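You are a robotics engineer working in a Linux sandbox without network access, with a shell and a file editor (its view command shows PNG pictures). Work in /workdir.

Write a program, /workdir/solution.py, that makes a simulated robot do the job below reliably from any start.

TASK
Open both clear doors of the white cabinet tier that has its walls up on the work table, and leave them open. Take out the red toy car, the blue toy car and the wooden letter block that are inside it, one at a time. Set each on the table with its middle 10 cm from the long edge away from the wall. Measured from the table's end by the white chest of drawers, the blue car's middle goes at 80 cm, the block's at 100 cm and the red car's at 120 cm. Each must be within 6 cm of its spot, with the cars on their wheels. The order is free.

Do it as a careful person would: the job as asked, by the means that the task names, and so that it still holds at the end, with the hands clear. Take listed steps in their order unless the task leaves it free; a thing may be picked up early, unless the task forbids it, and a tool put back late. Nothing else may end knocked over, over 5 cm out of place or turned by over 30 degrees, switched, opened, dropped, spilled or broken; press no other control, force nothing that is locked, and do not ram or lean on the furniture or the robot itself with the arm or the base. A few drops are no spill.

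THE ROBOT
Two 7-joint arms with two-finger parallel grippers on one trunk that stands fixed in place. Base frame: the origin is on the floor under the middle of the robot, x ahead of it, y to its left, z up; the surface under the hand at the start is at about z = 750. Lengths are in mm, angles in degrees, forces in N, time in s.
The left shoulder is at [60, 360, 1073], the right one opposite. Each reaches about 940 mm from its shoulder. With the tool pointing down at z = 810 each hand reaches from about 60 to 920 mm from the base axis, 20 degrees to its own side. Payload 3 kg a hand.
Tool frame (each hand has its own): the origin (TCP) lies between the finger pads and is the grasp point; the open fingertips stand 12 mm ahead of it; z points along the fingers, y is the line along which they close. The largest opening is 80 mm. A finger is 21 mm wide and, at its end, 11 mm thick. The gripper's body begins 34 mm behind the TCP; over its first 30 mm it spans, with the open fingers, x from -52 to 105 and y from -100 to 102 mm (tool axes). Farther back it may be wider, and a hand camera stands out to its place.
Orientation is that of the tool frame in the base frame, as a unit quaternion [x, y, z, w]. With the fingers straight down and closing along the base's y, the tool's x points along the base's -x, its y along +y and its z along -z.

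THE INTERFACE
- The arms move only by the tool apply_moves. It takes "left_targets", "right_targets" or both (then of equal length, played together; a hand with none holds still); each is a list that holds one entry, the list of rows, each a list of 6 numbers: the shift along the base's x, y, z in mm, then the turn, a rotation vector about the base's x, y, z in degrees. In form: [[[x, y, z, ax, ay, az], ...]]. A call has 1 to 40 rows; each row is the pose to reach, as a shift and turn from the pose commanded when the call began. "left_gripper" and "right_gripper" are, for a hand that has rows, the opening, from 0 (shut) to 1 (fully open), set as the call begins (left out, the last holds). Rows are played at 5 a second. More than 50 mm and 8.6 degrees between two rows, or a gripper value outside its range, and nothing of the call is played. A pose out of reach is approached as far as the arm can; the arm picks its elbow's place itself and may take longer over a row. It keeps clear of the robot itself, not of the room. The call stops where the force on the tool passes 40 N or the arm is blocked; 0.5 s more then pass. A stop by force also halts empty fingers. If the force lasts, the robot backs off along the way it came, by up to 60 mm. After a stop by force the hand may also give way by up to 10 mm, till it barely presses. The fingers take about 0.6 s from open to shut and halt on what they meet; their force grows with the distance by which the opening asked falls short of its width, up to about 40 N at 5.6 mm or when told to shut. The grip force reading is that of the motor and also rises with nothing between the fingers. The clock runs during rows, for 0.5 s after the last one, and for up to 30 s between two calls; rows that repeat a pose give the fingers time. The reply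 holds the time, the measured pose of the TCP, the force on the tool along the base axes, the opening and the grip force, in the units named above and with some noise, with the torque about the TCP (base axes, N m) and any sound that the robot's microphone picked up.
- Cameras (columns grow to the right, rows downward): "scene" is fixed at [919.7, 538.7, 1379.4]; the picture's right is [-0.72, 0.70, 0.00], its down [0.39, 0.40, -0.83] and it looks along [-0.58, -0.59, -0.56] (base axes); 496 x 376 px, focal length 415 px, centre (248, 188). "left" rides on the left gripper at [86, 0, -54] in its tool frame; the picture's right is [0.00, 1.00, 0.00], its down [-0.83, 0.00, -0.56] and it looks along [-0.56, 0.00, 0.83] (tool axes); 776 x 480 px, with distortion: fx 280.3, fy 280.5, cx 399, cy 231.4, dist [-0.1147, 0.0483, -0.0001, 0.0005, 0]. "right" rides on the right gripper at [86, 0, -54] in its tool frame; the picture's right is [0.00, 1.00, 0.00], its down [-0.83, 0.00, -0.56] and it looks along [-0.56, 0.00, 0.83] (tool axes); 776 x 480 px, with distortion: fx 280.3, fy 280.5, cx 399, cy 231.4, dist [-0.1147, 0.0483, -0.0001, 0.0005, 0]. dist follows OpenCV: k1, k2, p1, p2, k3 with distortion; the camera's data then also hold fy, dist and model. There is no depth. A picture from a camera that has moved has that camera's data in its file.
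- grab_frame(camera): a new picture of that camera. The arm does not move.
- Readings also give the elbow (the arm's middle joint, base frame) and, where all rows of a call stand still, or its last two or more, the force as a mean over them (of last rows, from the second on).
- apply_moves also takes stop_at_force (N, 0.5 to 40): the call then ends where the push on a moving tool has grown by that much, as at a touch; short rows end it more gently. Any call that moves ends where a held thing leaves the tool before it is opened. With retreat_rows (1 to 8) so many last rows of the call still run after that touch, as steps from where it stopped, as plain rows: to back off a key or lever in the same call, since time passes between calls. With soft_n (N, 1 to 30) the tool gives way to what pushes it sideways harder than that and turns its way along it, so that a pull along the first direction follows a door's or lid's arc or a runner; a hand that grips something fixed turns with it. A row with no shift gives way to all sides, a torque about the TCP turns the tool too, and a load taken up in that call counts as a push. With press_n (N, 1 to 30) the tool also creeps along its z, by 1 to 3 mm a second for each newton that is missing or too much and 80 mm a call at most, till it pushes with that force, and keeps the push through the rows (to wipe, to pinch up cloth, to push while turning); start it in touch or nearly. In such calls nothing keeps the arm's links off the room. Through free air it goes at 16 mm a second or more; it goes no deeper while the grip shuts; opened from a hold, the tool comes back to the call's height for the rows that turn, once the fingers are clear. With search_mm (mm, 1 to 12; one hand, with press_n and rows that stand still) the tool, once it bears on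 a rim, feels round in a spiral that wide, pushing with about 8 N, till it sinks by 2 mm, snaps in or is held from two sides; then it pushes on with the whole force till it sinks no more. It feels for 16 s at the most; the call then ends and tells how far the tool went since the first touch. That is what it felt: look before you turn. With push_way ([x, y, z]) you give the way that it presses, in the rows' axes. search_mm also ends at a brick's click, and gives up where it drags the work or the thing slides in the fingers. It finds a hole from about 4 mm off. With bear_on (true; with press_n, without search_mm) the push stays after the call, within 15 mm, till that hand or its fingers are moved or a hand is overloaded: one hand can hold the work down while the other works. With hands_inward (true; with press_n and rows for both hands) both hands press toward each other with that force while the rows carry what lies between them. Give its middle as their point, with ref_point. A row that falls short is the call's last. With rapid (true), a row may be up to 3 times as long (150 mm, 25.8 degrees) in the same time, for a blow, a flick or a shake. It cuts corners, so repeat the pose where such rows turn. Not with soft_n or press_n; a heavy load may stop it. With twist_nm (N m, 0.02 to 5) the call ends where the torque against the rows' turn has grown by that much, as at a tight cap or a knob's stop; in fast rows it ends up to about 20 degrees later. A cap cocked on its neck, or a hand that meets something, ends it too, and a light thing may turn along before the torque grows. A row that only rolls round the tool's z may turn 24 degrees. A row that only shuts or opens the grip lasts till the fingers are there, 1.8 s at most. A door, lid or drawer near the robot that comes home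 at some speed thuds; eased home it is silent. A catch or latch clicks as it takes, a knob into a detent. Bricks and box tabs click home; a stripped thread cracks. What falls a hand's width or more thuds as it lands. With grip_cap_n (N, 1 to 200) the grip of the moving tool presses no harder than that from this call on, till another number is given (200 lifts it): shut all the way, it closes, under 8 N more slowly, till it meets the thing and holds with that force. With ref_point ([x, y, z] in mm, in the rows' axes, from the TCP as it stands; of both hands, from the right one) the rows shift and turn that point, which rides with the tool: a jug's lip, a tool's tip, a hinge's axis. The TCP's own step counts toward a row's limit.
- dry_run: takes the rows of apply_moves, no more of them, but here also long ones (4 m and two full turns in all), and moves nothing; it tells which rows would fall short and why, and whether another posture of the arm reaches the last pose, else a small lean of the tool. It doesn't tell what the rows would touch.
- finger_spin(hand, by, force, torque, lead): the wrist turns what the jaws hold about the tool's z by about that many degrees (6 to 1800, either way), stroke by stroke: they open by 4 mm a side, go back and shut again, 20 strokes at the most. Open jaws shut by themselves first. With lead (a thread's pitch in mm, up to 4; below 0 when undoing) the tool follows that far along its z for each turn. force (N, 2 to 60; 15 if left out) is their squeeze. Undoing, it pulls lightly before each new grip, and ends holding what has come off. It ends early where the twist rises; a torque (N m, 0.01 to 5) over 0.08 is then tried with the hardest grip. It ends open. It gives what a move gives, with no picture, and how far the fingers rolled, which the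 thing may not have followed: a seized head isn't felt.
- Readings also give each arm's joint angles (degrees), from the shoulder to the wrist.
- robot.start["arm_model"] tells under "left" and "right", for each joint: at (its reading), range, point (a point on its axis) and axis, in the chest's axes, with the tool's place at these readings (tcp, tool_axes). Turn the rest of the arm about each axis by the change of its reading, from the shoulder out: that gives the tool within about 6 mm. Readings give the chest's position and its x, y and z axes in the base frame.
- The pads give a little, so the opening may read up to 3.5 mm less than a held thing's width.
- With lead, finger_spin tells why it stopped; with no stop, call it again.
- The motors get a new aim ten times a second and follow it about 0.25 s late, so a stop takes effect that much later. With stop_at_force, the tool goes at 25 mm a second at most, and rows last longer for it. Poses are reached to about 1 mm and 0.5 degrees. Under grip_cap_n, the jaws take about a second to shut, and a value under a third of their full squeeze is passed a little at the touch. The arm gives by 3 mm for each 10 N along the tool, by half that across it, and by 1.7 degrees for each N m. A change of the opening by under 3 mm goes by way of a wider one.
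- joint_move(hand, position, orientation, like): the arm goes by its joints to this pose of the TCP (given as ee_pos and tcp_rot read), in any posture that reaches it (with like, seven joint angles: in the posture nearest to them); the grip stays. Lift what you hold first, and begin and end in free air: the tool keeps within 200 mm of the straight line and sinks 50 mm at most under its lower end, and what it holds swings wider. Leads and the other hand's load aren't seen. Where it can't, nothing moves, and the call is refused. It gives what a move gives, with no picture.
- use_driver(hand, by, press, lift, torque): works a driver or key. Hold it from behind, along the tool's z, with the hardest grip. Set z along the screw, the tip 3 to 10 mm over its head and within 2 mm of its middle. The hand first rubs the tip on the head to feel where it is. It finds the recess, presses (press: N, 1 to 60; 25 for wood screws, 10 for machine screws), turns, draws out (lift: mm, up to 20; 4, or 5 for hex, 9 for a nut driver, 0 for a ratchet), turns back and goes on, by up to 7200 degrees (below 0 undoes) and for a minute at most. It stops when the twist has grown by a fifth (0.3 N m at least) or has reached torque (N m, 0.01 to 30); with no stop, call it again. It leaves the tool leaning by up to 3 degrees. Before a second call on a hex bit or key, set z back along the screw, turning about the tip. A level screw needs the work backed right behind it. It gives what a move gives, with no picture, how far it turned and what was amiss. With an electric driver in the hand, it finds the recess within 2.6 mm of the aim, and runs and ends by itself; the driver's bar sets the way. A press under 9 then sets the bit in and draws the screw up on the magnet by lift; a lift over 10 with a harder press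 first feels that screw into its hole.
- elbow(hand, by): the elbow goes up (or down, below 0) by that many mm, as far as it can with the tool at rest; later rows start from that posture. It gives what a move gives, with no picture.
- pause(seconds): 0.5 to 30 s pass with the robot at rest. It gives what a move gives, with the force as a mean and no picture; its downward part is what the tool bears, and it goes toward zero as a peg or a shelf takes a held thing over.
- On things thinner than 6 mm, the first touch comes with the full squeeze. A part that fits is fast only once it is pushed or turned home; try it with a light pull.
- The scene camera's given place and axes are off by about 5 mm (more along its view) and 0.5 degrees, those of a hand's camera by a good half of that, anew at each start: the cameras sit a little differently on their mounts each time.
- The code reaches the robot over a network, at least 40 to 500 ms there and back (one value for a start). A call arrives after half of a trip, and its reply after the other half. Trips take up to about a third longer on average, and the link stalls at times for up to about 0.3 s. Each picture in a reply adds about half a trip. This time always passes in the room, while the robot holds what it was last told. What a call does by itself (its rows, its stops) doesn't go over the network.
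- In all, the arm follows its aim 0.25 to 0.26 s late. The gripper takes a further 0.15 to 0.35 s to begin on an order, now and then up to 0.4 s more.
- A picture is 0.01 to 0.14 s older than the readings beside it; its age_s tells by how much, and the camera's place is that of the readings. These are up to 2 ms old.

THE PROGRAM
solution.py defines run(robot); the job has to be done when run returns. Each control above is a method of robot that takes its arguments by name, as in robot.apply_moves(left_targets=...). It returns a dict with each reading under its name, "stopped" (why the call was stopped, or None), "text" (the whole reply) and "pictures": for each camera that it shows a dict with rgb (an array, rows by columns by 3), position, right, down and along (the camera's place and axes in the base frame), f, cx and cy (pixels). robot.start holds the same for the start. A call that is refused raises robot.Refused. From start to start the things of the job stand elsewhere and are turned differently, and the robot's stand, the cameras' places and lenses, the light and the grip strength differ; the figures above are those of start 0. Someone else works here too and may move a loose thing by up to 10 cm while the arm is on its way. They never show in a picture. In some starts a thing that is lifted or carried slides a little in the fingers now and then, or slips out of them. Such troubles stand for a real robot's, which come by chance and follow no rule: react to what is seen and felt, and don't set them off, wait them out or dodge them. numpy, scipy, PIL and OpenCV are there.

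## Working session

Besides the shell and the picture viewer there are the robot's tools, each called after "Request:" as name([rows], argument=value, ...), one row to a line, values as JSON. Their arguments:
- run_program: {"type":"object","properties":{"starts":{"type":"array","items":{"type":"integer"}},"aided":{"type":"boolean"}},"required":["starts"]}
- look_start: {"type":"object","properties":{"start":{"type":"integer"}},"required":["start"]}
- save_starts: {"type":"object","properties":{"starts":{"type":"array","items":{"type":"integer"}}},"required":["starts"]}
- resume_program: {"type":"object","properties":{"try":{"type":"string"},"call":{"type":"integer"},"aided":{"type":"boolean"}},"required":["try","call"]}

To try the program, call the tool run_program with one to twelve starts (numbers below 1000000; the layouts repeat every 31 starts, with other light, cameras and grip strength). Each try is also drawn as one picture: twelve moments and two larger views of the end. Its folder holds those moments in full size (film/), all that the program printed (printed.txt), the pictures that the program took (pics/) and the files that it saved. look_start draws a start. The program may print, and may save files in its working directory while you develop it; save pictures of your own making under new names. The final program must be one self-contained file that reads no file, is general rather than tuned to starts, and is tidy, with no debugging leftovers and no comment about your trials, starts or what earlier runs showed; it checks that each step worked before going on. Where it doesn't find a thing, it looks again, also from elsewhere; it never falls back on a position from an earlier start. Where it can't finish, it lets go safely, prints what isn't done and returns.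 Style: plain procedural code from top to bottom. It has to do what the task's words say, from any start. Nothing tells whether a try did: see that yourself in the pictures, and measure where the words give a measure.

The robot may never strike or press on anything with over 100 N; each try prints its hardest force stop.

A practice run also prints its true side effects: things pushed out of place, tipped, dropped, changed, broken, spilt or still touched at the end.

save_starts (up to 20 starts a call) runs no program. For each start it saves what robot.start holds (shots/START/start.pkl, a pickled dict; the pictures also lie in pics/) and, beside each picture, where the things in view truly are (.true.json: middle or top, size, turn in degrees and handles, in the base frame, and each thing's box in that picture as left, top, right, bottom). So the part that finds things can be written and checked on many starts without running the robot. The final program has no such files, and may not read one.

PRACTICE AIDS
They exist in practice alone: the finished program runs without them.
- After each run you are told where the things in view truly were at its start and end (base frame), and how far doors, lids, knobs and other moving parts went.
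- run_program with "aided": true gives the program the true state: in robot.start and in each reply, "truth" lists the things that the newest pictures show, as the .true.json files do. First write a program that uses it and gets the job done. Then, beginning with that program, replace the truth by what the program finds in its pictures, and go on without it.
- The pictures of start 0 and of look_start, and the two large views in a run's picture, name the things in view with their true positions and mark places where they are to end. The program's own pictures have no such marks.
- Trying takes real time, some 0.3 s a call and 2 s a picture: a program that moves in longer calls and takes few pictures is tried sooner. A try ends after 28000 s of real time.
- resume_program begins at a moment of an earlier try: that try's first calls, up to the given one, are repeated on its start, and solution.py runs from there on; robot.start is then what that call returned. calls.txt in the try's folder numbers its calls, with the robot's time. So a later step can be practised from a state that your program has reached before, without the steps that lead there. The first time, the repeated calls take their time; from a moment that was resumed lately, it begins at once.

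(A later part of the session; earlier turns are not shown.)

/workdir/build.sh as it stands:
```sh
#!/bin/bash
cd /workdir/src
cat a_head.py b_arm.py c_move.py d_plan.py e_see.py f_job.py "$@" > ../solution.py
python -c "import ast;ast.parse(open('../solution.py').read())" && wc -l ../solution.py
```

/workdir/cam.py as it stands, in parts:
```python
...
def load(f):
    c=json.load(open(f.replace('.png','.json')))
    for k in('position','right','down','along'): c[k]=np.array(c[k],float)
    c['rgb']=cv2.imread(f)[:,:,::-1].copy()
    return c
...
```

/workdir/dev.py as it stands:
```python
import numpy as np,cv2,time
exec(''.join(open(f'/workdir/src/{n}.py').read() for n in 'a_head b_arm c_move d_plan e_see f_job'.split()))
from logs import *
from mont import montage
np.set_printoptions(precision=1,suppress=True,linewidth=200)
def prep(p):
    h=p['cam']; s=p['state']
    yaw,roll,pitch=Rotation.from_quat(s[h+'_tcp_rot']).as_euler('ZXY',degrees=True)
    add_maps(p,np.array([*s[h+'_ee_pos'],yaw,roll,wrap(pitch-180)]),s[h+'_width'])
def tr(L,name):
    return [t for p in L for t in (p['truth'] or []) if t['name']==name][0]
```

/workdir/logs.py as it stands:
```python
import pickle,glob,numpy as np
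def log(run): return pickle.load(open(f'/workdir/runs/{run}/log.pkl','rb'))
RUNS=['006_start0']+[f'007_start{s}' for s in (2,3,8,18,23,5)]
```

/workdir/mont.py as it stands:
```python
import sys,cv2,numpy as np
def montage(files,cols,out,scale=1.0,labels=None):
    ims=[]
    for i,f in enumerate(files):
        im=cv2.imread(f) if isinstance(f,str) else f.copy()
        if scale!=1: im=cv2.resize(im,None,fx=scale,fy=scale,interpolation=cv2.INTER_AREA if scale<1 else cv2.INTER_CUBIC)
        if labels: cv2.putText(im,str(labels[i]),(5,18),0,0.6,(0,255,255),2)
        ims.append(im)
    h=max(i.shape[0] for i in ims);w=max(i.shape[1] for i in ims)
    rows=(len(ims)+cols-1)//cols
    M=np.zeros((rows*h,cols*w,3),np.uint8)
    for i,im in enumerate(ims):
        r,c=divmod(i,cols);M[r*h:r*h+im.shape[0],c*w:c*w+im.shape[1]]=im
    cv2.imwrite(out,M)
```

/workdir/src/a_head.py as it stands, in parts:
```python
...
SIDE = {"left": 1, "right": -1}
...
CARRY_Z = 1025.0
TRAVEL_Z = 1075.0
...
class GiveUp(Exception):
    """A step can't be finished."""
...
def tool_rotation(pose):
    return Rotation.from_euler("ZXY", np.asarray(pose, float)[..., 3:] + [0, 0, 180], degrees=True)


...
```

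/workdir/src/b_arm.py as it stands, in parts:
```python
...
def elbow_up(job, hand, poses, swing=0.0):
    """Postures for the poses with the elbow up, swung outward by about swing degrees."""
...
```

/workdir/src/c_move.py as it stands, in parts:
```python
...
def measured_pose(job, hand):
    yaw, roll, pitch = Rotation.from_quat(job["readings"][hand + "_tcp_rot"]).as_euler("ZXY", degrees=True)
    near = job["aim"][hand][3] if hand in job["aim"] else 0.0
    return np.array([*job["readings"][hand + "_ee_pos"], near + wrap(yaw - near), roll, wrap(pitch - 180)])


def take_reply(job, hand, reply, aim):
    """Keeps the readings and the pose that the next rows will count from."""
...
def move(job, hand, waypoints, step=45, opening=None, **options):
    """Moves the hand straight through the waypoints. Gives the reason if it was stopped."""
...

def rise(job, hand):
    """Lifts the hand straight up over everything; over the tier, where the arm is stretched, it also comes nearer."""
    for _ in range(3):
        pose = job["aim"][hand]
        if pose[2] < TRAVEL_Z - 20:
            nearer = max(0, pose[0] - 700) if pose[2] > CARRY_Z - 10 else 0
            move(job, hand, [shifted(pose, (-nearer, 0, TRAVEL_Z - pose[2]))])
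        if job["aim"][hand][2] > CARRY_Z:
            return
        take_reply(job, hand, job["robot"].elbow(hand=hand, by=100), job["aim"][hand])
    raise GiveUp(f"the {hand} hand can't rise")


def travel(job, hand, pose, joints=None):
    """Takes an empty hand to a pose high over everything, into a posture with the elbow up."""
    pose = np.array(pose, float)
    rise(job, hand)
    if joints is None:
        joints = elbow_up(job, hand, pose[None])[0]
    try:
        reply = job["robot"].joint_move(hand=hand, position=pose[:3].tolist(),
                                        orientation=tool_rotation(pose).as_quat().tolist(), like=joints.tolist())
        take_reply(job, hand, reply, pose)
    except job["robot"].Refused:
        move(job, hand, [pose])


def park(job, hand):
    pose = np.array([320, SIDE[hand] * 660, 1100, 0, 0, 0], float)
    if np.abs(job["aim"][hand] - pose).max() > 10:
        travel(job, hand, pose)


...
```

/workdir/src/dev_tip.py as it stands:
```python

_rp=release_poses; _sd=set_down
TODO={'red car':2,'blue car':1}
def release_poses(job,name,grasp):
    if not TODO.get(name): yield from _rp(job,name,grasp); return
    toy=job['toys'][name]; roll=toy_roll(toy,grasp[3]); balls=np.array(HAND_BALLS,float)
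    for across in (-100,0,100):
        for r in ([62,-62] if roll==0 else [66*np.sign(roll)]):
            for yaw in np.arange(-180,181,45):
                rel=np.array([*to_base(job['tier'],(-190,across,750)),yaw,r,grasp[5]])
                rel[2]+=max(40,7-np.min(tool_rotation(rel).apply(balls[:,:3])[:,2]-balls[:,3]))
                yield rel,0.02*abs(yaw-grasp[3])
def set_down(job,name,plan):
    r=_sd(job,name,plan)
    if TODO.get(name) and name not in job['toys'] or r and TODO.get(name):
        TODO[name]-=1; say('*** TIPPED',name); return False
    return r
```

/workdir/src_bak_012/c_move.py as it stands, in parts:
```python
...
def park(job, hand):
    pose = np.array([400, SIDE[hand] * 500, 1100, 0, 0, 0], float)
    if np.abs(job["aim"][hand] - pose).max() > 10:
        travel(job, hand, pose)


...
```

```bash
cd /workdir; awk '/plan_fetch/{c++} c>=1' runs/014_start18/dev.txt | sed 's/array//g; s/  */ /g; s/stopped in row \([0-9]*\).*force on the tool changed.*/STOP\1/' | grep -v "see_tier\|None" | cut -c1-235 | tail -120
```

```text
 > see_block (([739.1, -87.4, -7.5]), 763.0, 0.84) 0.4s
82 189.7 j l [ 330 -14 1075] F [0 1 0] w 80.0 J [ 50 -12 2 131 7 66 48]
83 PIC 15 [('toy', 400, 32, 781, 168.0, 0), ('toy', 765, -199, 794, -90.0, 0), ('let', 735, -89, 781, -90.0, 0)] [[584.0, -89.0]] [134.0, 135.7]
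 > see_car ('red car', ([403.6, 32.1, 351.8]), 0, 0.92) 0.3s
 > see_car ('blue car', ([ 756.3, -198. , 264.4]), 0, 0.66) 0.4s
 > see_block (([730.3, -86.1, -7.5]), 763.0, 0.84) 1.6s
 > plan_fetch ('red car', 'left', ([403.6, 32.1, 784.4, -8.2, 0. , 10. ]), 86, ([ 41., -6., 0., 124., 6., 71., 30.]), ([400.6, 15.7, 827.1, 0. , 62. , 10. ]), 'pred', ([ 41., 24., 2., 135., 10., 30., 26.]), ([ 60., 46., -7., 93., -18.,
84 195.7 j l [ 416 31 1075] F [ 0 0 -1] w 80.0 J [ 45 -6 -4 123 5 71 31]
85 197.1 a l [ 415 29 1025] F [-1 0 0] w 70.1 J [ 45 -3 -4 128 6 64 30]
86 PIC 16 [('toy', 400, 32, 781, 168.0, 0), ('toy', 765, -199, 794, -90.0, 0), ('let', 735, -89, 781, -90.0, 0)] [[584.0, -89.0]] [134.0, 135.7]
 > see_car ('red car', ([404.4, 32.1, 348.9]), 0, 0.99) 0.3s
87 205.2 a l [415 30 849] F [0 1 0] w 70.1 J [ 44 15 -2 134 9 39 26]
88 PIC 17 [('toy', 400, 32, 781, 168.0, 0), ('toy', 765, -199, 794, -90.0, 0), ('let', 735, -89, 781, -90.0, 0)] [[584.0, -89.0]] [134.0, 135.7]
 > see_car ('red car', ([404.6, 32.8, 350.1]), 0, 0.89) 0.8s
89 209.4 a l [404 34 784] F [0 0 0] w 70.1 J [ 41 24 2 135 10 30 26]
90 211.1 a l [404 34 784] F [0 0 0] w 37.7 J [ 41 24 2 135 10 30 26]
91 212.5 a l [414 32 849] F [ 0 0 -1] w 37.7 J [ 40 15 1 135 8 39 27]
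92 213.3 a l [414 32 848] F [ 0 0 -2] w 37.7 J [ 40 15 1 135 8 39 27]
93 216.0 a l [400 16 862] F [ 1 -1 0] w 37.7 J [ 60 42 -6 94 -19 102 66]
94 218.8 a l [401 15 825] F [ 0 0 -2] w 37.7 J [ 60 47 -6 93 -18 100 67] STOP11
95 220.5 a l [401 16 825] F [0 1 0] w 79.6 J [ 60 47 -6 93 -18 100 67]
96 222.1 a l [410 -41 854] F [0 0 1] w 79.6 J [ 61 52 -6 77 -17 110 65]
97 PIC 18 [('toy', 404, 61, 781, 157.0, 0), ('toy', 765, -199, 794, -90.0, 0), ('let', 735, -89, 781, -90.0, 0)] [[584.0, -89.0]] [134.0, 135.7]
 > see_car ('red car', ([407.9, 65.5, 157.8]), 0, 0.73) 0.5s
98 224.3 a l [ 411 -42 1073] F [ 0 1 -1] w 79.6 J [ 63 38 -7 70 -22 130 56]
*** TIPPED red car
99 225.1 a l [ 410 -42 1074] F [0 0 0] w 79.6 J [ 63 38 -7 69 -22 130 56]
100 227.3 j l [ 520 -84 1075] F [0 1 0] w 79.6 J [46 16 -3 97 1 67 43]
101 PIC 19 [('toy', 404, 61, 781, 157.0, 0), ('toy', 765, -199, 794, -90.0, 0), ('let', 735, -89, 781, -90.0, 0)] [[584.0, -89.0]] [134.0, 135.7]
102 229.8 j l [ 690 -55 1076] F [-1 0 -1] w 79.6 J [34 43 -2 54 1 83 33]
103 PIC 20 [('toy', 404, 61, 781, 157.0, 0), ('toy', 765, -199, 794, -90.0, 0), ('let', 735, -89, 781, -90.0, 0)] [[584.0, -89.0]] [134.0, 135.7]
 > see_car ('blue car', ([ 767.6, -196. , 270.9]), 0, 0.92) 0.3s
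 > see_block (([739.1, -87.8, 1.9]), 763.0, 0.85) 0.3s
104 233.5 j l [ 330 -13 1076] F [0 1 0] w 79.6 J [ 50 -12 2 131 7 66 48]
105 PIC 21 [('toy', 404, 61, 781, 157.0, 0), ('toy', 765, -199, 794, -90.0, 0), ('let', 735, -89, 781, -90.0, 0)] [[584.0, -89.0]] [134.0, 135.7]
 > see_car ('red car', ([405.6, 59.8, 158.5]), 0, 0.92) 0.2s
 > see_car ('blue car', ([ 763.9, -198. , 87.4]), 0, 0.56) 0.3s
 > see_block (([731.6, -85.3, -7.5]), 763.0, 0.8) 1.3s
 > plan_fetch ('red car', 'right', ([405.6, 59.8, 783. , 158.5, 0. , 0. ]), 74, ([ -2., -1., 52., 119., 1., 62., -109.]), ([280.8, 156.8, 783. , 89.9, 0. , 0. ]), 'pred', ([ 15., 35., 32., 125., -38., 30., -82.]), ([ 41., 34., 24., 122
106 242.1 j l [ 319 660 1100] F [0 0 0] w 79.6 J [-48 -28 -1 142 0 66 -49]
107 245.1 j r [ 407 59 1076] F [1 1 0] w 80.0 J [ 3 -1 47 119 1 62 -109]
108 246.8 a r [ 406 61 1026] F [0 1 0] w 70.0 J [ 4 3 47 123 -3 55 -106]
109 PIC 22 [('toy', 404, 61, 781, 157.0, 0), ('toy', 765, -199, 794, -90.0, 0), ('let', 735, -89, 781, -90.0, 0)] [[584.0, -89.0]] [134.0, 135.7]
 > see_car ('red car', ([404.6, 60.9, 516.5]), 0, 1.02) 0.3s
110 254.9 a r [404 61 849] F [ 0 0 -1] w 70.0 J [ 11 26 38 127 -28 35 -89]
111 PIC 23 [('toy', 404, 61, 781, 157.0, 0), ('toy', 765, -199, 794, -90.0, 0), ('let', 735, -89, 781, -90.0, 0)] [[584.0, -89.0]] [134.0, 135.7]
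 > see_car ('red car', ([401.5, 60.5, 517.2]), 0, 0.99) 0.6s
112 258.8 a r [401 59 784] F [0 0 0] w 70.0 J [ 17 34 31 126 -36 29 -83]
113 260.9 a r [401 59 785] F [0 0 0] w 37.7 J [ 17 34 31 126 -36 29 -83]
114 262.3 a r [404 61 848] F [ 0 0 -2] w 37.7 J [ 11 26 38 128 -28 35 -88]
115 263.1 a r [404 60 848] F [ 0 0 -2] w 37.7 J [ 11 26 38 128 -28 35 -88]
116 266.4 a r [283 156 818] F [ 0 0 -1] w 37.7 J [ 41 29 25 124 -23 32 -8]
117 269.1 a r [282 157 785] F [ 0 0 -1] w 37.7 J [ 43 34 22 122 -26 28 -6] STOP10
118 270.9 a r [282 157 785] F [0 0 0] w 79.4 J [ 43 34 22 122 -26 28 -6]
119 272.5 a r [281 156 850] F [0 0 0] w 79.4 J [ 39 25 27 124 -20 35 -10]
120 PIC 24 [('toy', 282, 155, 781, 90.0, 0), ('toy', 765, -199, 794, -90.0, 0), ('let', 735, -89, 781, -90.0, 0)] [[584.0, -89.0]] [134.0, 135.7]
 > see_car ('red car', ([279.7, 156.6, 450.8]), 0, 0.92) 0.7s
121 275.2 a r [ 279 157 1076] F [-1 0 0] w 79.4 J [ 32 3 35 115 -2 62 -22]
 > plan_fetch ('blue car', 'right', ([ 767.6, -196. , 796. , -89.1, 0. , 0. ]), 32, ([ 60., 14., -48., 106., 11., 66., 98.]), ([ 399.8, -183. , 825.6, 0. , -62. , 0. ]), 'pred', ([ 37., 58., -33., 79., 35., 53., 85.]), ([ 76., 31., -30
122 280.9 j r [ 640 -194 1075] F [ 0 0 -1] w 79.4 J [ 58 13 -46 106 10 66 98]
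123 282.1 a r [ 750 -194 1028] F [-1 1 1] w 69.6 J [ 42 38 -39 79 24 72 90]
124 PIC 25 [('toy', 282, 155, 781, 90.0, 0), ('toy', 765, -199, 794, -90.0, 0), ('let', 735, -89, 781, -90.0, 0)] [[584.0, -89.0]] [134.0, 135.7]
 > see_car ('blue car', ([ 764.4, -198.4, 269.8]), 0, 1.13) 0.4s
125 289.8 a r [ 763 -200 862] F [0 1 1] w 69.6 J [ 38 50 -34 82 31 57 86]
126 PIC 26 [('toy', 282, 155, 781, 90.0, 0), ('toy', 765, -199, 794, -90.0, 0), ('let', 735, -89, 781, -90.0, 0)] [[584.0, -89.0]] [134.0, 135.7]
 > see_car ('blue car', ([ 765.6, -200.9, 269.7]), 0, 1.13) 0.5s
127 293.6 a r [ 765 -201 796] F [ 0 1 -1] w 69.6 J [ 36 57 -31 80 33 52 85]
128 295.5 a r [ 765 -201 796] F [0 1 0] w 37.7 J [ 36 57 -31 80 33 52 85]
129 296.8 a r [ 764 -198 860] F [ 0 1 -2] w 37.7 J [ 38 51 -33 82 30 57 87]
130 298.6 a r [ 750 -196 1024] F [ 1 0 -2] w 37.7 J [ 42 37 -39 80 24 71 90]
131 303.6 a r [ 399 -183 861] F [0 0 0] w 37.7 J [ 73 25 -27 131 -30 78 64]
132 306.4 a r [ 399 -183 823] F [ 0 0 -1] w 37.7 J [ 71 30 -25 130 -29 73 66] STOP11
133 308.3 a r [ 400 -183 823] F [0 0 0] w 79.5 J [ 71 30 -25 130 -29 73 66]
134 309.9 a r [ 398 -125 853] F [-1 0 0] w 79.5 J [ 73 30 -23 122 -26 82 64]
135 PIC 27 [('toy', 282, 155, 781, 90.0, 0), ('toy', 401, -223, 781, 5.0, 0), ('let', 735, -89, 781, -90.0, 0)] [[584.0, -89.0]] [134.0, 135.7]
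 > see_car ('blue car', ([ 401.8, -222.2, 3.9]), 0, 0.76) 0.5s
136 312.1 a r [ 397 -126 1075] F [-1 0 -1] w 79.5 J [ 75 6 -23 118 -33 108 56]
*** TIPPED blue car
137 312.9 a r [ 397 -126 1076] F [ 0 -1 0] w 79.5 J [ 75 6 -23 118 -33 108 56]
138 315.1 j r [ 521 -84 1076] F [0 0 0] w 79.5 J [ 35 -2 -4 120 0 62 31]
139 PIC 28 [('toy', 282, 155, 781, 90.0, 0), ('toy', 401, -223, 781, 5.0, 0), ('let', 735, -89, 781, -90.0, 0)] [[584.0, -89.0]] [134.0, 135.7]
140 317.3 j r [ 682 -120 1075] F [-1 0 1] w 79.5 J [21 21 0 90 0 70 21]
141 PIC 29 [('toy', 282, 155, 781, 90.0, 0), ('toy', 401, -223, 781, 5.0, 0), ('let', 735, -89, 781, -90.0, 0)] [[584.0, -89.0]] [134.0, 135.7]
 > see_block (([732.8, -89. , 0. ]), 763.0, 0.91) 0.5s
142 320.2 j r [ 330 -73 1075] F [0 0 1] w 79.5 J [ 42 -24 2 142 7 68 41]
143 PIC 30 [('toy', 282, 155, 781, 90.0, 0), ('toy', 401, -223, 781, 5.0, 0), ('let', 735, -89, 781, -90.0, 0)] [[584.0, -89.0]] [134.0, 135.7]
 > see_car ('red car', ([279.7, 155.3, 450.5]), 0, 1.0) 0.5s
 > see_car ('blue car', ([ 402.9, -223.3, 4.4]), 0, 0.82) 0.4s
 > see_block (([732.8, -90.3, -7.5]), 763.0, 0.83) 1.9s
 > plan_fetch ('blue car', 'left', ([ 402.9, -223.3, 783. , 4.4, 0. , 0. ]), 85, ([60., 23., -0., 87., 0., 71., 64.]), ([ 280.1, -243.2, 783. , -90.1, 0. , 0. ]), 'pred', ([60., 45., -0., 96., 0., 39., 64.]), ([ 54., 42., 17., 104., -1
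144 330.0 j r [ 320 -660 1100] F [ 1 -1 0] w 79.5 J [-50 -28 0 142 0 65 -49]
145 333.9 j l [ 402 -224 1075] F [0 0 0] w 79.6 J [59 23 0 87 0 70 64]
146 335.4 a l [ 404 -224 1024] F [0 1 1] w 69.7 J [59 25 1 91 0 64 64]
147 PIC 31 [('toy', 282, 155, 781, 90.0, 0), ('toy', 401, -223, 781, 5.0, 0), ('let', 735, -89, 781, -90.0, 0)] [[584.0, -89.0]] [134.0, 135.7]
 > see_car ('blue car', ([ 407.6, -220.9, 5.2]), 0, 0.91) 0.4s
148 343.6 a l [ 410 -223 849] F [ 0 -1 0] w 69.7 J [58 39 1 96 -1 45 64]
149 PIC 32 [('toy', 282, 155, 781, 90.0, 0), ('toy', 401, -223, 781, 5.0, 0), ('let', 735, -89, 781, -90.0, 0)] [[584.0, -89.0]] [134.0, 135.7]
 > see_car ('blue car', ([ 408.7, -220.8, 363.5]), 0, 0.86) 1.0s
150 347.9 a l [ 409 -222 782] F [-1 0 0] w 69.7 J [58 46 1 95 -1 39 64]
151 349.6 a l [ 409 -222 782] F [ 1 0 -1] w 37.8 J [58 46 1 95 -1 39 64]
152 351.0 a l [ 408 -221 848] F [-1 0 -1] w 37.8 J [58 38 1 97 -1 45 64]
153 351.8 a l [ 404 -224 848] F [0 0 0] w 37.8 J [58 38 1 97 -1 45 64]
154 355.4 a l [ 280 -244 818] F [ 1 0 -2] w 37.8 J [ 52 38 20 105 -20 39 -8]
155 358.1 a l [ 280 -244 782] F [0 0 0] w 37.8 J [ 53 43 18 104 -21 36 -7] STOP11
156 360.0 a l [ 280 -243 782] F [0 0 0] w 80.3 J [ 52 43 18 104 -21 36 -7]
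157 361.5 a l [ 280 -242 848] F [0 0 0] w 80.3 J [ 50 35 21 106 -18 42 -9]
158 PIC 33 [('toy', 282, 155, 781, 90.0, 0), ('toy', 280, -236, 781, -90.0, 0), ('let', 735, -89, 781, -90.0, 0)] [[584.0, -89.0]] [134.0, 135.7]
 > see_car ('blue car', ([ 282.6, -244.1, 269.9]), 0, 0.79) 1.1s
159 364.2 a l [ 279 -242 974] F [0 0 0] w 80.3 J [ 47 24 25 104 -12 55 -12] left hand out of reach, approached as far as the arm can: row 4 (row 4: the arm would meet the other arm; short by 26.0 mm and 0.0
160 365.1 e l [ 280 -242 974] F [0 0 0] w 80.3 J [ 47 24 25 104 -12 55 -12] left hand out of reach, approached as far as the arm can: row 1
161 365.9 a l [ 280 -242 974] F [0 0 0] w 80.3 J [ 47 24 25 104 -12 55 -12] left hand out of reach, approached as far as the arm can: row 1 (row 1: the arm would meet the other arm; short by 35.0 mm and 0.0
162 366.8 e l [ 280 -242 974] F [0 1 0] w 80.3 J [ 47 24 25 104 -12 55 -12] left hand out of reach, approached as far as the arm can: row 1
163 367.5 a l [ 280 -242 974] F [0 1 0] w 80.3 J [ 47 24 25 104 -12 55 -12] left hand out of reach, approached as far as the arm can: row 1 (row 1: the arm would meet the other arm; short by 33.0 mm and 0.0
164 368.4 e l [ 280 -242 974] F [0 0 0] w 80.3 J [ 47 24 25 104 -12 55 -12] left hand out of reach, approached as far as the arm can: row 1
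165 369.2 a l [ 280 -242 974] F [ 0 -1 2] w 80.3 J [ 47 24 25 104 -12 55 -12] left hand out of reach, approached as far as the arm can: row 1 (row 1: the arm would meet the other arm; short by 34.0 mm and 0.0
166 370.1 e l [ 280 -242 974] F [0 0 0] w 80.3 J [ 47 24 25 104 -12 55 -12] left hand out of reach, approached as far as the arm can: row 1
167 370.9 a l [ 280 -242 974] F [0 0 0] w 80.3 J [ 47 24 25 104 -12 55 -12] left hand out of reach, approached as far as the arm can: row 1 (row 1: the arm would meet the other arm; short by 33.0 mm and 0.0
168 371.7 e l [ 280 -242 974] F [0 0 0] w 80.3 J [ 47 24 25 104 -12 55 -12] left hand out of reach, approached as far as the arm can: row 1
169 372.5 a l [ 280 -242 974] F [0 0 0] w 80.3 J [ 47 24 25 104 -12 55 -12] left hand out of reach, approached as far as the arm can: row 1 (row 1: the arm would meet the other arm; short by 33.0 mm and 0.0
170 373.4 e l [ 280 -242 974] F [0 0 0] w 80.3 J [ 47 24 25 104 -12 55 -12] left hand out of reach, approached as far as the arm can: row 1
```

```bash
cd /workdir; python - <<'E'
def sub(f,a,b):
    s=open(f).read(); assert s.count(a)==1,(f,a,s.count(a)); open(f,'w').write(s.replace(a,b))
f='src/c_move.py'
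sub(f,'[320, SIDE[hand] * 660, 1100, 0, 0, 0]','[400, SIDE[hand] * 500, 1100, 0, 0, 0]')
s=open(f).read()
i=s.index('def rise('); j=s.index('def travel(')
s=s[:i]+'''def rise(job, hand):
    """Lifts the hand straight up over everything. High over the tier, where the arm is stretched, it also comes
    nearer; where the robot is in its own way, it goes farther out and lifts the elbow."""
    for attempt in range(4):
        x, y, z, *angles = job["aim"][hand]
        if z < TRAVEL_Z - 20:
            x = np.clip(x, 380 if attempt else 0, 700 if z > CARRY_Z - 10 else np.inf)
            move(job, hand, [(x, y, TRAVEL_Z, *angles)])
        if job["aim"][hand][2] > CARRY_Z + 10:
            return
        if attempt:
            take_reply(job, hand, job["robot"].elbow(hand=hand, by=100), job["aim"][hand])
    raise GiveUp(f"the {hand} hand can't rise")


'''+s[j:]
open(f,'w').write(s)
sub('src/dev_tip.py','[62,-62] if roll==0 else [66*np.sign(roll)]','[88,-88] if roll==0 else [85*np.sign(roll)]')
E
grep -n "between(job" src/c_move.py; ./build.sh dev_log.py dev_tip.py
```

```text
20:    poses = between(job["aim"][hand], waypoints, step, 8)
931 ../solution.py
```

Request:
run_program(starts=[18,0], aided=true)

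```text
start 18: the program ran to its end; ended at 159 s after 78 calls; force stops 0; side effects: car tipped; car is still touched; picture: runs/015_start18/film.png
truly, at the start (base frame, mm): base tier left door middle [584.0, 20.0, 871.0], turned to 0.0 degrees (shut 0.0, open 150.0); base tier right door middle [584.0, -198.0, 871.0], turned to 0.0 degrees (shut 0.0, open 150.0); toy car middle [765.0, 21.0, 794.0], turned -90.0 degrees; work table front strip top [305.0, -50.0, 750.0], turned -90.0 degrees; toy car middle [765.0, -199.0, 794.0], turned -90.0 degrees; letter block middle [735.0, -89.0, 781.0], turned -90.0 degrees; base tier left side panel middle [785.0, 146.0, 872.0], turned to 90.0 degrees (shut 0.0, open 90.0); base tier front snap bead middle [586.0, -89.0, 967.0], slid to 0.0 (shut 0.0, open 4.0); base tier right snap bead middle [785.0, -322.0, 967.0], slid to 0.0 (shut 0.0, open 4.0); next tier right side panel middle [710.0, 339.0, 779.0], turned to -0.0 degrees (shut 0.0, open 90.0); base tier door frame middle [584.0, -89.0, 846.0], turned to 90.0 degrees (shut 0.0, open 90.0); next tier right door middle [612.0, 372.0, 768.0], turned to -0.0 degrees (shut 0.0, open 150.0); base tier right side panel middle [785.0, -324.0, 872.0], turned to 90.0 degrees (shut 0.0, open 90.0); next tier door frame middle [587.0, 481.0, 768.0], turned to -0.0 degrees (shut 0.0, open 90.0); base tier middle [785.0, -89.0, 769.0], turned -90.0 degrees; rubber mallet middle [515.0, -520.0, 779.0], turned -86.0 degrees
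truly, at the end (base frame, mm): base tier left door middle [509.0, 197.0, 871.0], turned to 134.1 degrees (shut 0.0, open 150.0); base tier right door middle [509.0, -375.0, 871.0], turned to 134.2 degrees (shut 0.0, open 150.0); toy car middle [363.0, -132.0, 933.0], turned 135.0 degrees; work table front strip top [305.0, -50.0, 750.0], turned -90.0 degrees; toy car middle [765.0, -199.0, 794.0], turned -90.0 degrees; letter block middle [735.0, -89.0, 781.0], turned -90.0 degrees; base tier front snap bead middle [586.0, -89.0, 967.0], slid to 0.0 (shut 0.0, open 4.0); base tier door frame middle [584.0, -89.0, 846.0], turned to 90.0 degrees (shut 0.0, open 90.0); rubber mallet middle [515.0, -520.0, 779.0], turned -86.0 degrees; sponge middle [510.0, -770.0, 766.0]
truly, parts that move: base tier left door turns from 0 (shut) to 150 (open) degrees: 0 at the start, 0 to 134.1 on the way, 134.1 at the end; base tier right door turns from 0 (shut) to 150 (open) degrees: 0 at the start, 0 to 134.2 on the way, 134.2 at the end; base tier left side panel turns from 0 (shut) to 90 (open) degrees: 90 at the start, 90 to 90 on the way, 90 at the end; base tier front snap bead slides from 0 (shut) to 4 (open) mm: 0 at the start, 0 to 0 on the way, 0 at the end; base tier right snap bead slides from 0 (shut) to 4 (open) mm: 0 at the start, 0 to 0 on the way, 0 at the end; next tier right side panel turns from 0 (shut) to 90 (open) degrees: -0 at the start, -0 to -0 on the way, -0 at the end; base tier door frame turns from 0 (shut) to 90 (open) degrees: 90 at the start, 89.8 to 90 on the way, 90 at the end; next tier right door turns from 0 (shut) to 150 (open) degrees: -0 at the start, -0 to -0 on the way, -0 at the end
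Stopped: the left hand can't rise
Stopped: the left hand can't rise
Not done: the red car isn't on its spot; the blue car isn't on its spot; the block isn't on its spot

start 0: the program ran to its end; ended at 180 s after 79 calls; force stops 0; side effects: car tipped; car is still touched; picture: runs/015_start0/film.png
truly, at the start (base frame, mm): base tier left door middle [559.0, 109.0, 871.0], turned to 0.0 degrees (shut 0.0, open 150.0); base tier right door middle [559.0, -109.0, 871.0], turned to 0.0 degrees (shut 0.0, open 150.0); toy car middle [740.0, 110.0, 794.0], turned -90.0 degrees; work table front strip top [305.0, 0.0, 750.0], turned -90.0 degrees; toy car middle [740.0, -110.0, 794.0], turned -90.0 degrees; letter block middle [710.0, 0.0, 781.0], turned -90.0 degrees; base tier right snap bead middle [760.0, -233.0, 967.0], slid to 0.0 (shut 0.0, open 4.0); base tier right side panel middle [760.0, -235.0, 872.0], turned to 90.0 degrees (shut 0.0, open 90.0); base tier left snap bead middle [760.0, 233.0, 967.0], slid to 0.0 (shut 0.0, open 4.0); base tier front snap bead middle [561.0, 0.0, 967.0], slid to 0.0 (shut 0.0, open 4.0); base tier left side panel middle [760.0, 235.0, 872.0], turned to 90.0 degrees (shut 0.0, open 90.0); base tier door frame middle [559.0, 0.0, 846.0], turned to 90.0 degrees (shut 0.0, open 90.0); next tier right door middle [587.0, 461.0, 768.0], turned to -0.0 degrees (shut 0.0, open 150.0); next tier right side panel middle [685.0, 428.0, 779.0], turned to -0.0 degrees (shut 0.0, open 90.0); rubber mallet middle [515.0, -470.0, 779.0], turned -86.0 degrees; next tier door frame middle [562.0, 570.0, 768.0], turned to -0.0 degrees (shut 0.0, open 90.0)
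truly, at the end (base frame, mm): base tier left door middle [477.0, 281.0, 871.0], turned to 134.1 degrees (shut 0.0, open 150.0); base tier right door middle [484.0, -291.0, 871.0], turned to 135.0 degrees (shut 0.0, open 150.0); toy car middle [348.0, -147.0, 902.0], turned 136.0 degrees; work table front strip top [305.0, 0.0, 750.0], turned -90.0 degrees; toy car middle [736.0, -112.0, 794.0], turned -89.0 degrees; letter block middle [705.0, -2.0, 781.0], turned -89.0 degrees; base tier front snap bead middle [557.0, -4.0, 967.0], slid to 0.0 (shut 0.0, open 4.0); base tier door frame middle [554.0, -4.0, 846.0], turned to 90.0 degrees (shut 0.0, open 90.0); rubber mallet middle [515.0, -470.0, 779.0], turned -86.0 degrees; sponge middle [510.0, -720.0, 766.0]; base tier right side panel middle [757.0, -237.0, 872.0], turned to 90.0 degrees (shut 0.0, open 90.0)
truly, parts that move: base tier left door turns from 0 (shut) to 150 (open) degrees: 0 at the start, 0 to 134.1 on the way, 134.1 at the end; base tier right door turns from 0 (shut) to 150 (open) degrees: 0 at the start, 0 to 135.6 on the way, 135 at the end; base tier right snap bead slides from 0 (shut) to 4 (open) mm: 0 at the start, 0 to 0 on the way, 0 at the end; base tier right side panel turns from 0 (shut) to 90 (open) degrees: 90 at the start, 90 to 90 on the way, 90 at the end; base tier left snap bead slides from 0 (shut) to 4 (open) mm: 0 at the start, 0 to 0 on the way, 0 at the end; base tier front snap bead slides from 0 (shut) to 4 (open) mm: 0 at the start, 0 to 0 on the way, 0 at the end; base tier left side panel turns from 0 (shut) to 90 (open) degrees: 90 at the start, 89.9 to 90 on the way, 90 at the end; base tier door frame turns from 0 (shut) to 90 (open) degrees: 90 at the start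, 89.7 to 90 on the way, 90 at the end
Stopped: the left hand can't rise
Stopped: the left hand can't rise
Not done: the red car isn't on its spot; the blue car isn't on its spot; the block isn't on its spot
```

```bash
cd /workdir; cat > lg.sh <<'E'
#!/bin/bash
awk -v n=${2:-1} -v m=${3:-999} '/plan_fetch/{c++} c>=n&&c<=m' runs/$1/dev.txt | sed 's/array//g; s/  */ /g; s/stopped in row \([0-9]*\).*force on the tool changed.*/STOP\1/; s/hand out of reach, approached as far as the arm can/OOR/' | grep -v "see_tier\|see_car None" | cut -c1-${W:-215}
E
chmod +x lg.sh; ./lg.sh 015_start18 | head -28
```

```text
 > plan_fetch ('red car', 'left', ([766.4, 21.9, 797.4, 90.3, 0. , 10. ]), 29, ([ 64., 24., -43., 93., 28., 67., 104.]), ([400.3, -88.3, 858.2, -45. , 88. , 10. ]), 'pred', ([ 41., 67., -30., 60., 44., 59., 96.]), (
50 115.5 j l [ 640 23 1075] F [-1 0 1] w 80.0 J [ 61 23 -39 94 26 66 105]
51 116.7 a l [ 751 21 1025] F [0 0 1] w 69.8 J [ 43 47 -33 62 34 75 102]
52 PIC 6 [('toy', 765, 21, 794, -90.0, 0), ('toy', 765, -199, 794, -90.0, 0), ('let', 735, -89, 781, -90.0, 0)] [[584.0, -89.0]] [134.1, 134.2]
 > see_car ('red car', ([762.9, 25.6, 89.1]), 0, 1.14) 0.3s
53 124.4 a l [766 38 860] F [0 0 0] w 69.8 J [ 41 58 -29 66 39 61 96]
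54 PIC 7 [('toy', 765, 21, 794, -90.0, 0), ('toy', 765, -199, 794, -90.0, 0), ('let', 735, -89, 781, -90.0, 0)] [[584.0, -89.0]] [134.1, 134.2]
 > see_car ('red car', ([763.4, 25.7, 270.2]), 0, 1.01) 0.4s
55 128.1 a l [764 26 797] F [0 0 0] w 69.8 J [ 40 65 -27 62 40 57 96]
56 129.3 a l [764 26 797] F [0 0 0] w 38.0 J [ 40 65 -27 62 40 57 96]
57 130.7 a l [763 36 861] F [ 0 0 -1] w 37.8 J [ 42 58 -30 67 40 61 96]
58 132.4 a l [ 750 23 1024] F [ 0 0 -1] w 37.8 J [ 43 47 -33 63 34 75 102]
59 137.2 a l [450 4 959] F [ 0 0 -2] w 37.8 J [ 73 40 -21 88 -25 108 49]
60 139.8 a l [401 -88 893] F [ 0 1 -1] w 37.5 J [ 87 53 -19 88 -48 104 50]
61 142.5 a l [400 -89 858] F [0 0 0] w 37.5 J [ 86 58 -18 86 -47 103 52] STOP11
62 144.8 a l [400 -89 858] F [0 0 0] w 80.1 J [ 86 58 -18 86 -47 103 52]
63 146.4 a l [ 364 -142 860] F [ 0 0 -1] w 80.1 J [ 88 64 -17 72 -45 111 48]
64 PIC 8 [('toy', 363, -133, 839, 135.0, 77), ('toy', 765, -199, 794, -90.0, 0), ('let', 735, -89, 781, -90.0, 0)] [[584.0, -89.0]] [134.1, 134.2]
 > see_car ('red car', ([571.5, -53.3, 294.5]), -111, 0.57) 0.6s
65 148.3 a l [ 363 -140 953] F [ 0 1 -1] w 80.1 J [ 90 53 -18 79 -48 113 44] left OOR: row 3 (row 3: the arm would meet the other arm; short by 36.0 mm and 0.0
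66 149.1 a l [ 363 -140 953] F [1 0 0] w 80.1 J [ 90 53 -18 79 -48 113 44] left OOR: row 1 (row 1: the arm would meet the other arm; short by 42.0 mm and 0.0
67 150.0 e l [ 363 -140 953] F [ 0 1 -2] w 80.1 J [ 90 53 -18 79 -48 113 44] left OOR: row 1
68 150.8 a l [ 363 -140 953] F [ 0 0 -3] w 80.1 J [ 90 53 -18 79 -48 113 44] left OOR: row 1 (row 1: the arm would meet the other arm; short by 42.0 mm and 0.0
69 151.7 e l [ 363 -140 953] F [-1 0 -1] w 80.1 J [ 90 53 -18 79 -48 113 44] left OOR: row 1
70 152.4 a l [ 363 -140 953] F [ 0 0 -1] w 80.1 J [ 90 53 -18 79 -48 113 44] left OOR: row 1 (row 1: the arm would meet the other arm; short by 40.0 mm and 0.0
71 153.3 e l [ 363 -140 953] F [-1 0 -2] w 80.1 J [ 90 53 -18 79 -48 113 44] left OOR: row 1
72 154.1 a l [ 363 -140 953] F [ 0 0 -2] w 80.1 J [ 90 53 -18 79 -48 113 44] left OOR: row 1 (row 1: the arm would meet the other arm; short by 42.0 mm and 0.0
73 154.9 a l [ 363 -140 953] F [-1 0 -1] w 80.1 J [ 90 53 -18 79 -48 113 44] left OOR: row 1 (row 1: the arm would meet the other arm; short by 40.0 mm and 0.0
```

View /workdir/runs/015_start18/film.png

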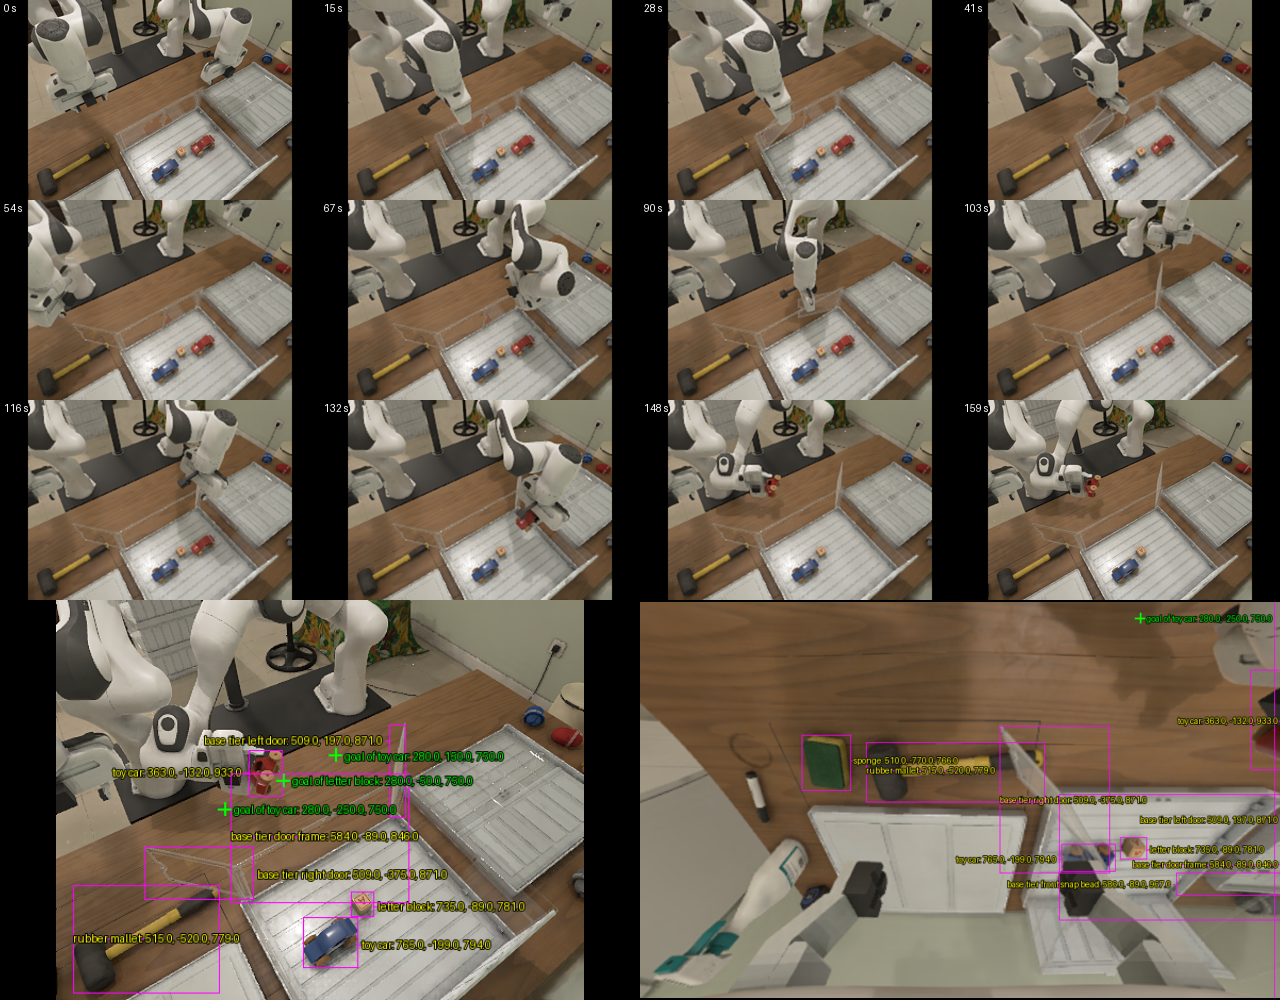

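```bash
cd /workdir; cat > src/dev_dry.py <<'E'

import pickle
def run(robot):
    job = {"robot": robot, "readings": dict(robot.start), "arms": robot.start["arm_model"], "aim": {}, "table": None, "tier": None, "toys": {}, "open": [], "holding": None}
    for hand in SIDE: job["aim"][hand] = measured_pose(job, hand)
    rng=np.random.default_rng(0); out=[]
    park(job,'right')
    for yaw in (-150,-90,-30,30,90):
      for swing in (0,50,-50):
        pose=np.array([450,0,1075,yaw,0,0.])
        travel(job,'left',pose,elbow_up(job,'left',pose[None],swing)[0])
        J=job['readings']['left_joint angles']; JR=job['readings']['right_joint angles']
        for k in range(30):
            big=k%2
            end=np.array([rng.uniform(210,420),rng.uniform(-350,350),rng.uniform(790,1075),yaw+rng.uniform(-40,40),rng.uniform(-1,1)*(57 if big else 12),rng.uniform(-30,30)])
            start=job['aim']['left']
            part=np.array([start+(end-start)*i/20 for i in range(1,21)])
            turns = (tool_rotation(part) * tool_rotation(start).inv()).as_rotvec(degrees=True)
            r=robot.dry_run(left_targets=[np.hstack([part[:, :3] - start[:3], turns]).tolist()])
            out.append((start,J,JR,part,r['text']))
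    pickle.dump((dict(job['readings'],pictures=None),out),open('dry.pkl','wb'))
E
./build.sh dev_dry.py
```

```text
892 ../solution.py
```

Request:
run_program(starts=[0], aided=true)

```text
start 0: the program ran to its end; ended at 176 s after 468 calls; force stops 0; side effects: none; picture: runs/016_start0/film.png
truly, at the start (base frame, mm): base tier left door middle [559.0, 109.0, 871.0], turned to 0.0 degrees (shut 0.0, open 150.0); base tier right door middle [559.0, -109.0, 871.0], turned to 0.0 degrees (shut 0.0, open 150.0); toy car middle [740.0, 110.0, 794.0], turned -90.0 degrees; work table front strip top [305.0, 0.0, 750.0], turned -90.0 degrees; toy car middle [740.0, -110.0, 794.0], turned -90.0 degrees; letter block middle [710.0, 0.0, 781.0], turned -90.0 degrees; base tier right snap bead middle [760.0, -233.0, 967.0], slid to 0.0 (shut 0.0, open 4.0); base tier right side panel middle [760.0, -235.0, 872.0], turned to 90.0 degrees (shut 0.0, open 90.0); base tier left snap bead middle [760.0, 233.0, 967.0], slid to 0.0 (shut 0.0, open 4.0); base tier front snap bead middle [561.0, 0.0, 967.0], slid to 0.0 (shut 0.0, open 4.0); base tier left side panel middle [760.0, 235.0, 872.0], turned to 90.0 degrees (shut 0.0, open 90.0); base tier door frame middle [559.0, 0.0, 846.0], turned to 90.0 degrees (shut 0.0, open 90.0); next tier right door middle [587.0, 461.0, 768.0], turned to -0.0 degrees (shut 0.0, open 150.0); next tier right side panel middle [685.0, 428.0, 779.0], turned to -0.0 degrees (shut 0.0, open 90.0); rubber mallet middle [515.0, -470.0, 779.0], turned -86.0 degrees; next tier door frame middle [562.0, 570.0, 768.0], turned to -0.0 degrees (shut 0.0, open 90.0)
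truly, at the end (base frame, mm): base tier left door middle [559.0, 109.0, 871.0], turned to 0.0 degrees (shut 0.0, open 150.0); base tier right door middle [559.0, -109.0, 871.0], turned to 0.0 degrees (shut 0.0, open 150.0); toy car middle [740.0, 110.0, 794.0], turned -90.0 degrees; work table front strip top [305.0, 0.0, 750.0], turned -90.0 degrees; toy car middle [740.0, -110.0, 794.0], turned -90.0 degrees; letter block middle [710.0, 0.0, 781.0], turned -90.0 degrees; base tier front snap bead middle [561.0, 0.0, 967.0], slid to 0.0 (shut 0.0, open 4.0); base tier door frame middle [559.0, 0.0, 846.0], turned to 90.0 degrees (shut 0.0, open 90.0); rubber mallet middle [515.0, -470.0, 779.0], turned -86.0 degrees; base tier left snap bead middle [760.0, 233.0, 967.0], slid to 0.0 (shut 0.0, open 4.0); base tier right snap bead middle [760.0, -233.0, 967.0], slid to 0.0 (shut 0.0, open 4.0); sponge middle [510.0, -720.0, 766.0]; base tier left side panel middle [760.0, 235.0, 872.0], turned to 90.0 degrees (shut 0.0, open 90.0); base tier right side panel middle [760.0, -235.0, 872.0], turned to 90.0 degrees (shut 0.0, open 90.0); base tier middle [760.0, 0.0, 769.0], turned -90.0 degrees
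truly, parts that move: base tier left door turns from 0 (shut) to 150 (open) degrees: 0 at the start, 0 to 0 on the way, 0 at the end; base tier right door turns from 0 (shut) to 150 (open) degrees: 0 at the start, 0 to 0 on the way, 0 at the end; base tier right snap bead slides from 0 (shut) to 4 (open) mm: 0 at the start, 0 to 0 on the way, 0 at the end; base tier right side panel turns from 0 (shut) to 90 (open) degrees: 90 at the start, 90 to 90 on the way, 90 at the end; base tier left snap bead slides from 0 (shut) to 4 (open) mm: 0 at the start, 0 to 0 on the way, 0 at the end; base tier front snap bead slides from 0 (shut) to 4 (open) mm: 0 at the start, 0 to 0 on the way, 0 at the end; base tier left side panel turns from 0 (shut) to 90 (open) degrees: 90 at the start, 90 to 90 on the way, 90 at the end; base tier door frame turns from 0 (shut) to 90 (open) degrees: 90 at the start, 90 to 90 on the way, 90 at the end
```

```bash
cd /workdir; cat > dry1.py <<'E'
from dev import *
import pickle,re,collections
R,out=pickle.load(open('runs/016_start0/dry.pkl','rb'))
C=collections.Counter()
for s,J,JR,part,t in out:
    m=re.search(r'row (\d+): ([^;]*);',t)
    C[m.group(2) if m else t[:60]]+=1
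print(C)
seen=set()
for s,J,JR,part,t in out:
    m=re.search(r'row (\d+): ([^;]*);',t)
    if m and m.group(2) not in seen: seen.add(m.group(2)); print(t,'\n')
E
python dry1.py
```

```text
Counter({'every row is in reach': 355, 'the arm would meet the other arm': 34, 'joint 4 at its end (1 is at the shoulder)': 16, "the arm would meet the robot's body": 15, 'joint 2, 4 at its end (1 is at the shoulder)': 10, 'joint 7 at its end (1 is at the shoulder)': 7, 'joint 2, 7 at its end (1 is at the shoulder)': 7, 'joint 4, 7 at its end (1 is at the shoulder)': 2, 'the arm is stretched': 2, 'joint 6, 7 at its end (1 is at the shoulder)': 1, 'joint 4, 5 at its end (1 is at the shoulder)': 1})
left hand would fall short: row 13, 14, 15, 16, 17, 18, 19, 20 (row 13: joint 4 at its end (1 is at the shoulder); short by 8.0 mm and 1.0 degrees; no clear posture reaches the last pose from here; it does with the tool turned by [10.0, 11.0, 2.0] degrees about the base axes) 

left hand would fall short: row 16, 17, 18, 19, 20 (row 16: joint 2, 4 at its end (1 is at the shoulder); short by 11.0 mm and 1.0 degrees; another posture of the arm reaches the last pose) 

left hand would fall short: row 17, 18, 19, 20 (row 17: the arm would meet the robot's body; short by 11.0 mm and 2.0 degrees; another posture of the arm reaches the last pose) 

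left hand would fall short: row 15, 16, 17, 18, 19, 20 (row 15: the arm would meet the other arm; short by 11.0 mm and 1.0 degrees; no clear posture reaches the last pose from here; it does with the tool turned by [-5.0, -28.0, -10.0] degrees about the base axes) 

left hand would fall short: row 16, 17, 18, 19, 20 (row 16: joint 4, 7 at its end (1 is at the shoulder); short by 3.0 mm and 0.0 degrees; no clear posture reaches the last pose from here; it does with the tool turned by [10.0, 11.0, -2.0] degrees about the base axes) 

left hand would fall short: row 16, 17, 18, 19, 20 (row 16: the arm is stretched; short by 15.0 mm and 2.0 degrees; no clear posture reaches the last pose from here) 

left hand would fall short: row 20 (row 20: joint 6, 7 at its end (1 is at the shoulder); short by 19.0 mm and 3.0 degrees; another posture of the arm reaches the last pose) 

left hand would fall short: row 20 (row 20: joint 7 at its end (1 is at the shoulder); short by 15.0 mm and 1.0 degrees; another posture of the arm reaches the last pose) 

left hand would fall short: row 12, 13, 14, 15, 16, 17, 18, 19, 20 (row 12: joint 2, 7 at its end (1 is at the shoulder); short by 6.0 mm and 1.0 degrees; another posture of the arm reaches the last pose) 

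left hand would fall short: row 19, 20 (row 19: joint 4, 5 at its end (1 is at the shoulder); short by 4.0 mm and 1.0 degrees; no clear posture reaches the last pose from here; it does with the tool turned by [5.0, 13.0, -5.0] degrees about the base axes) 
```

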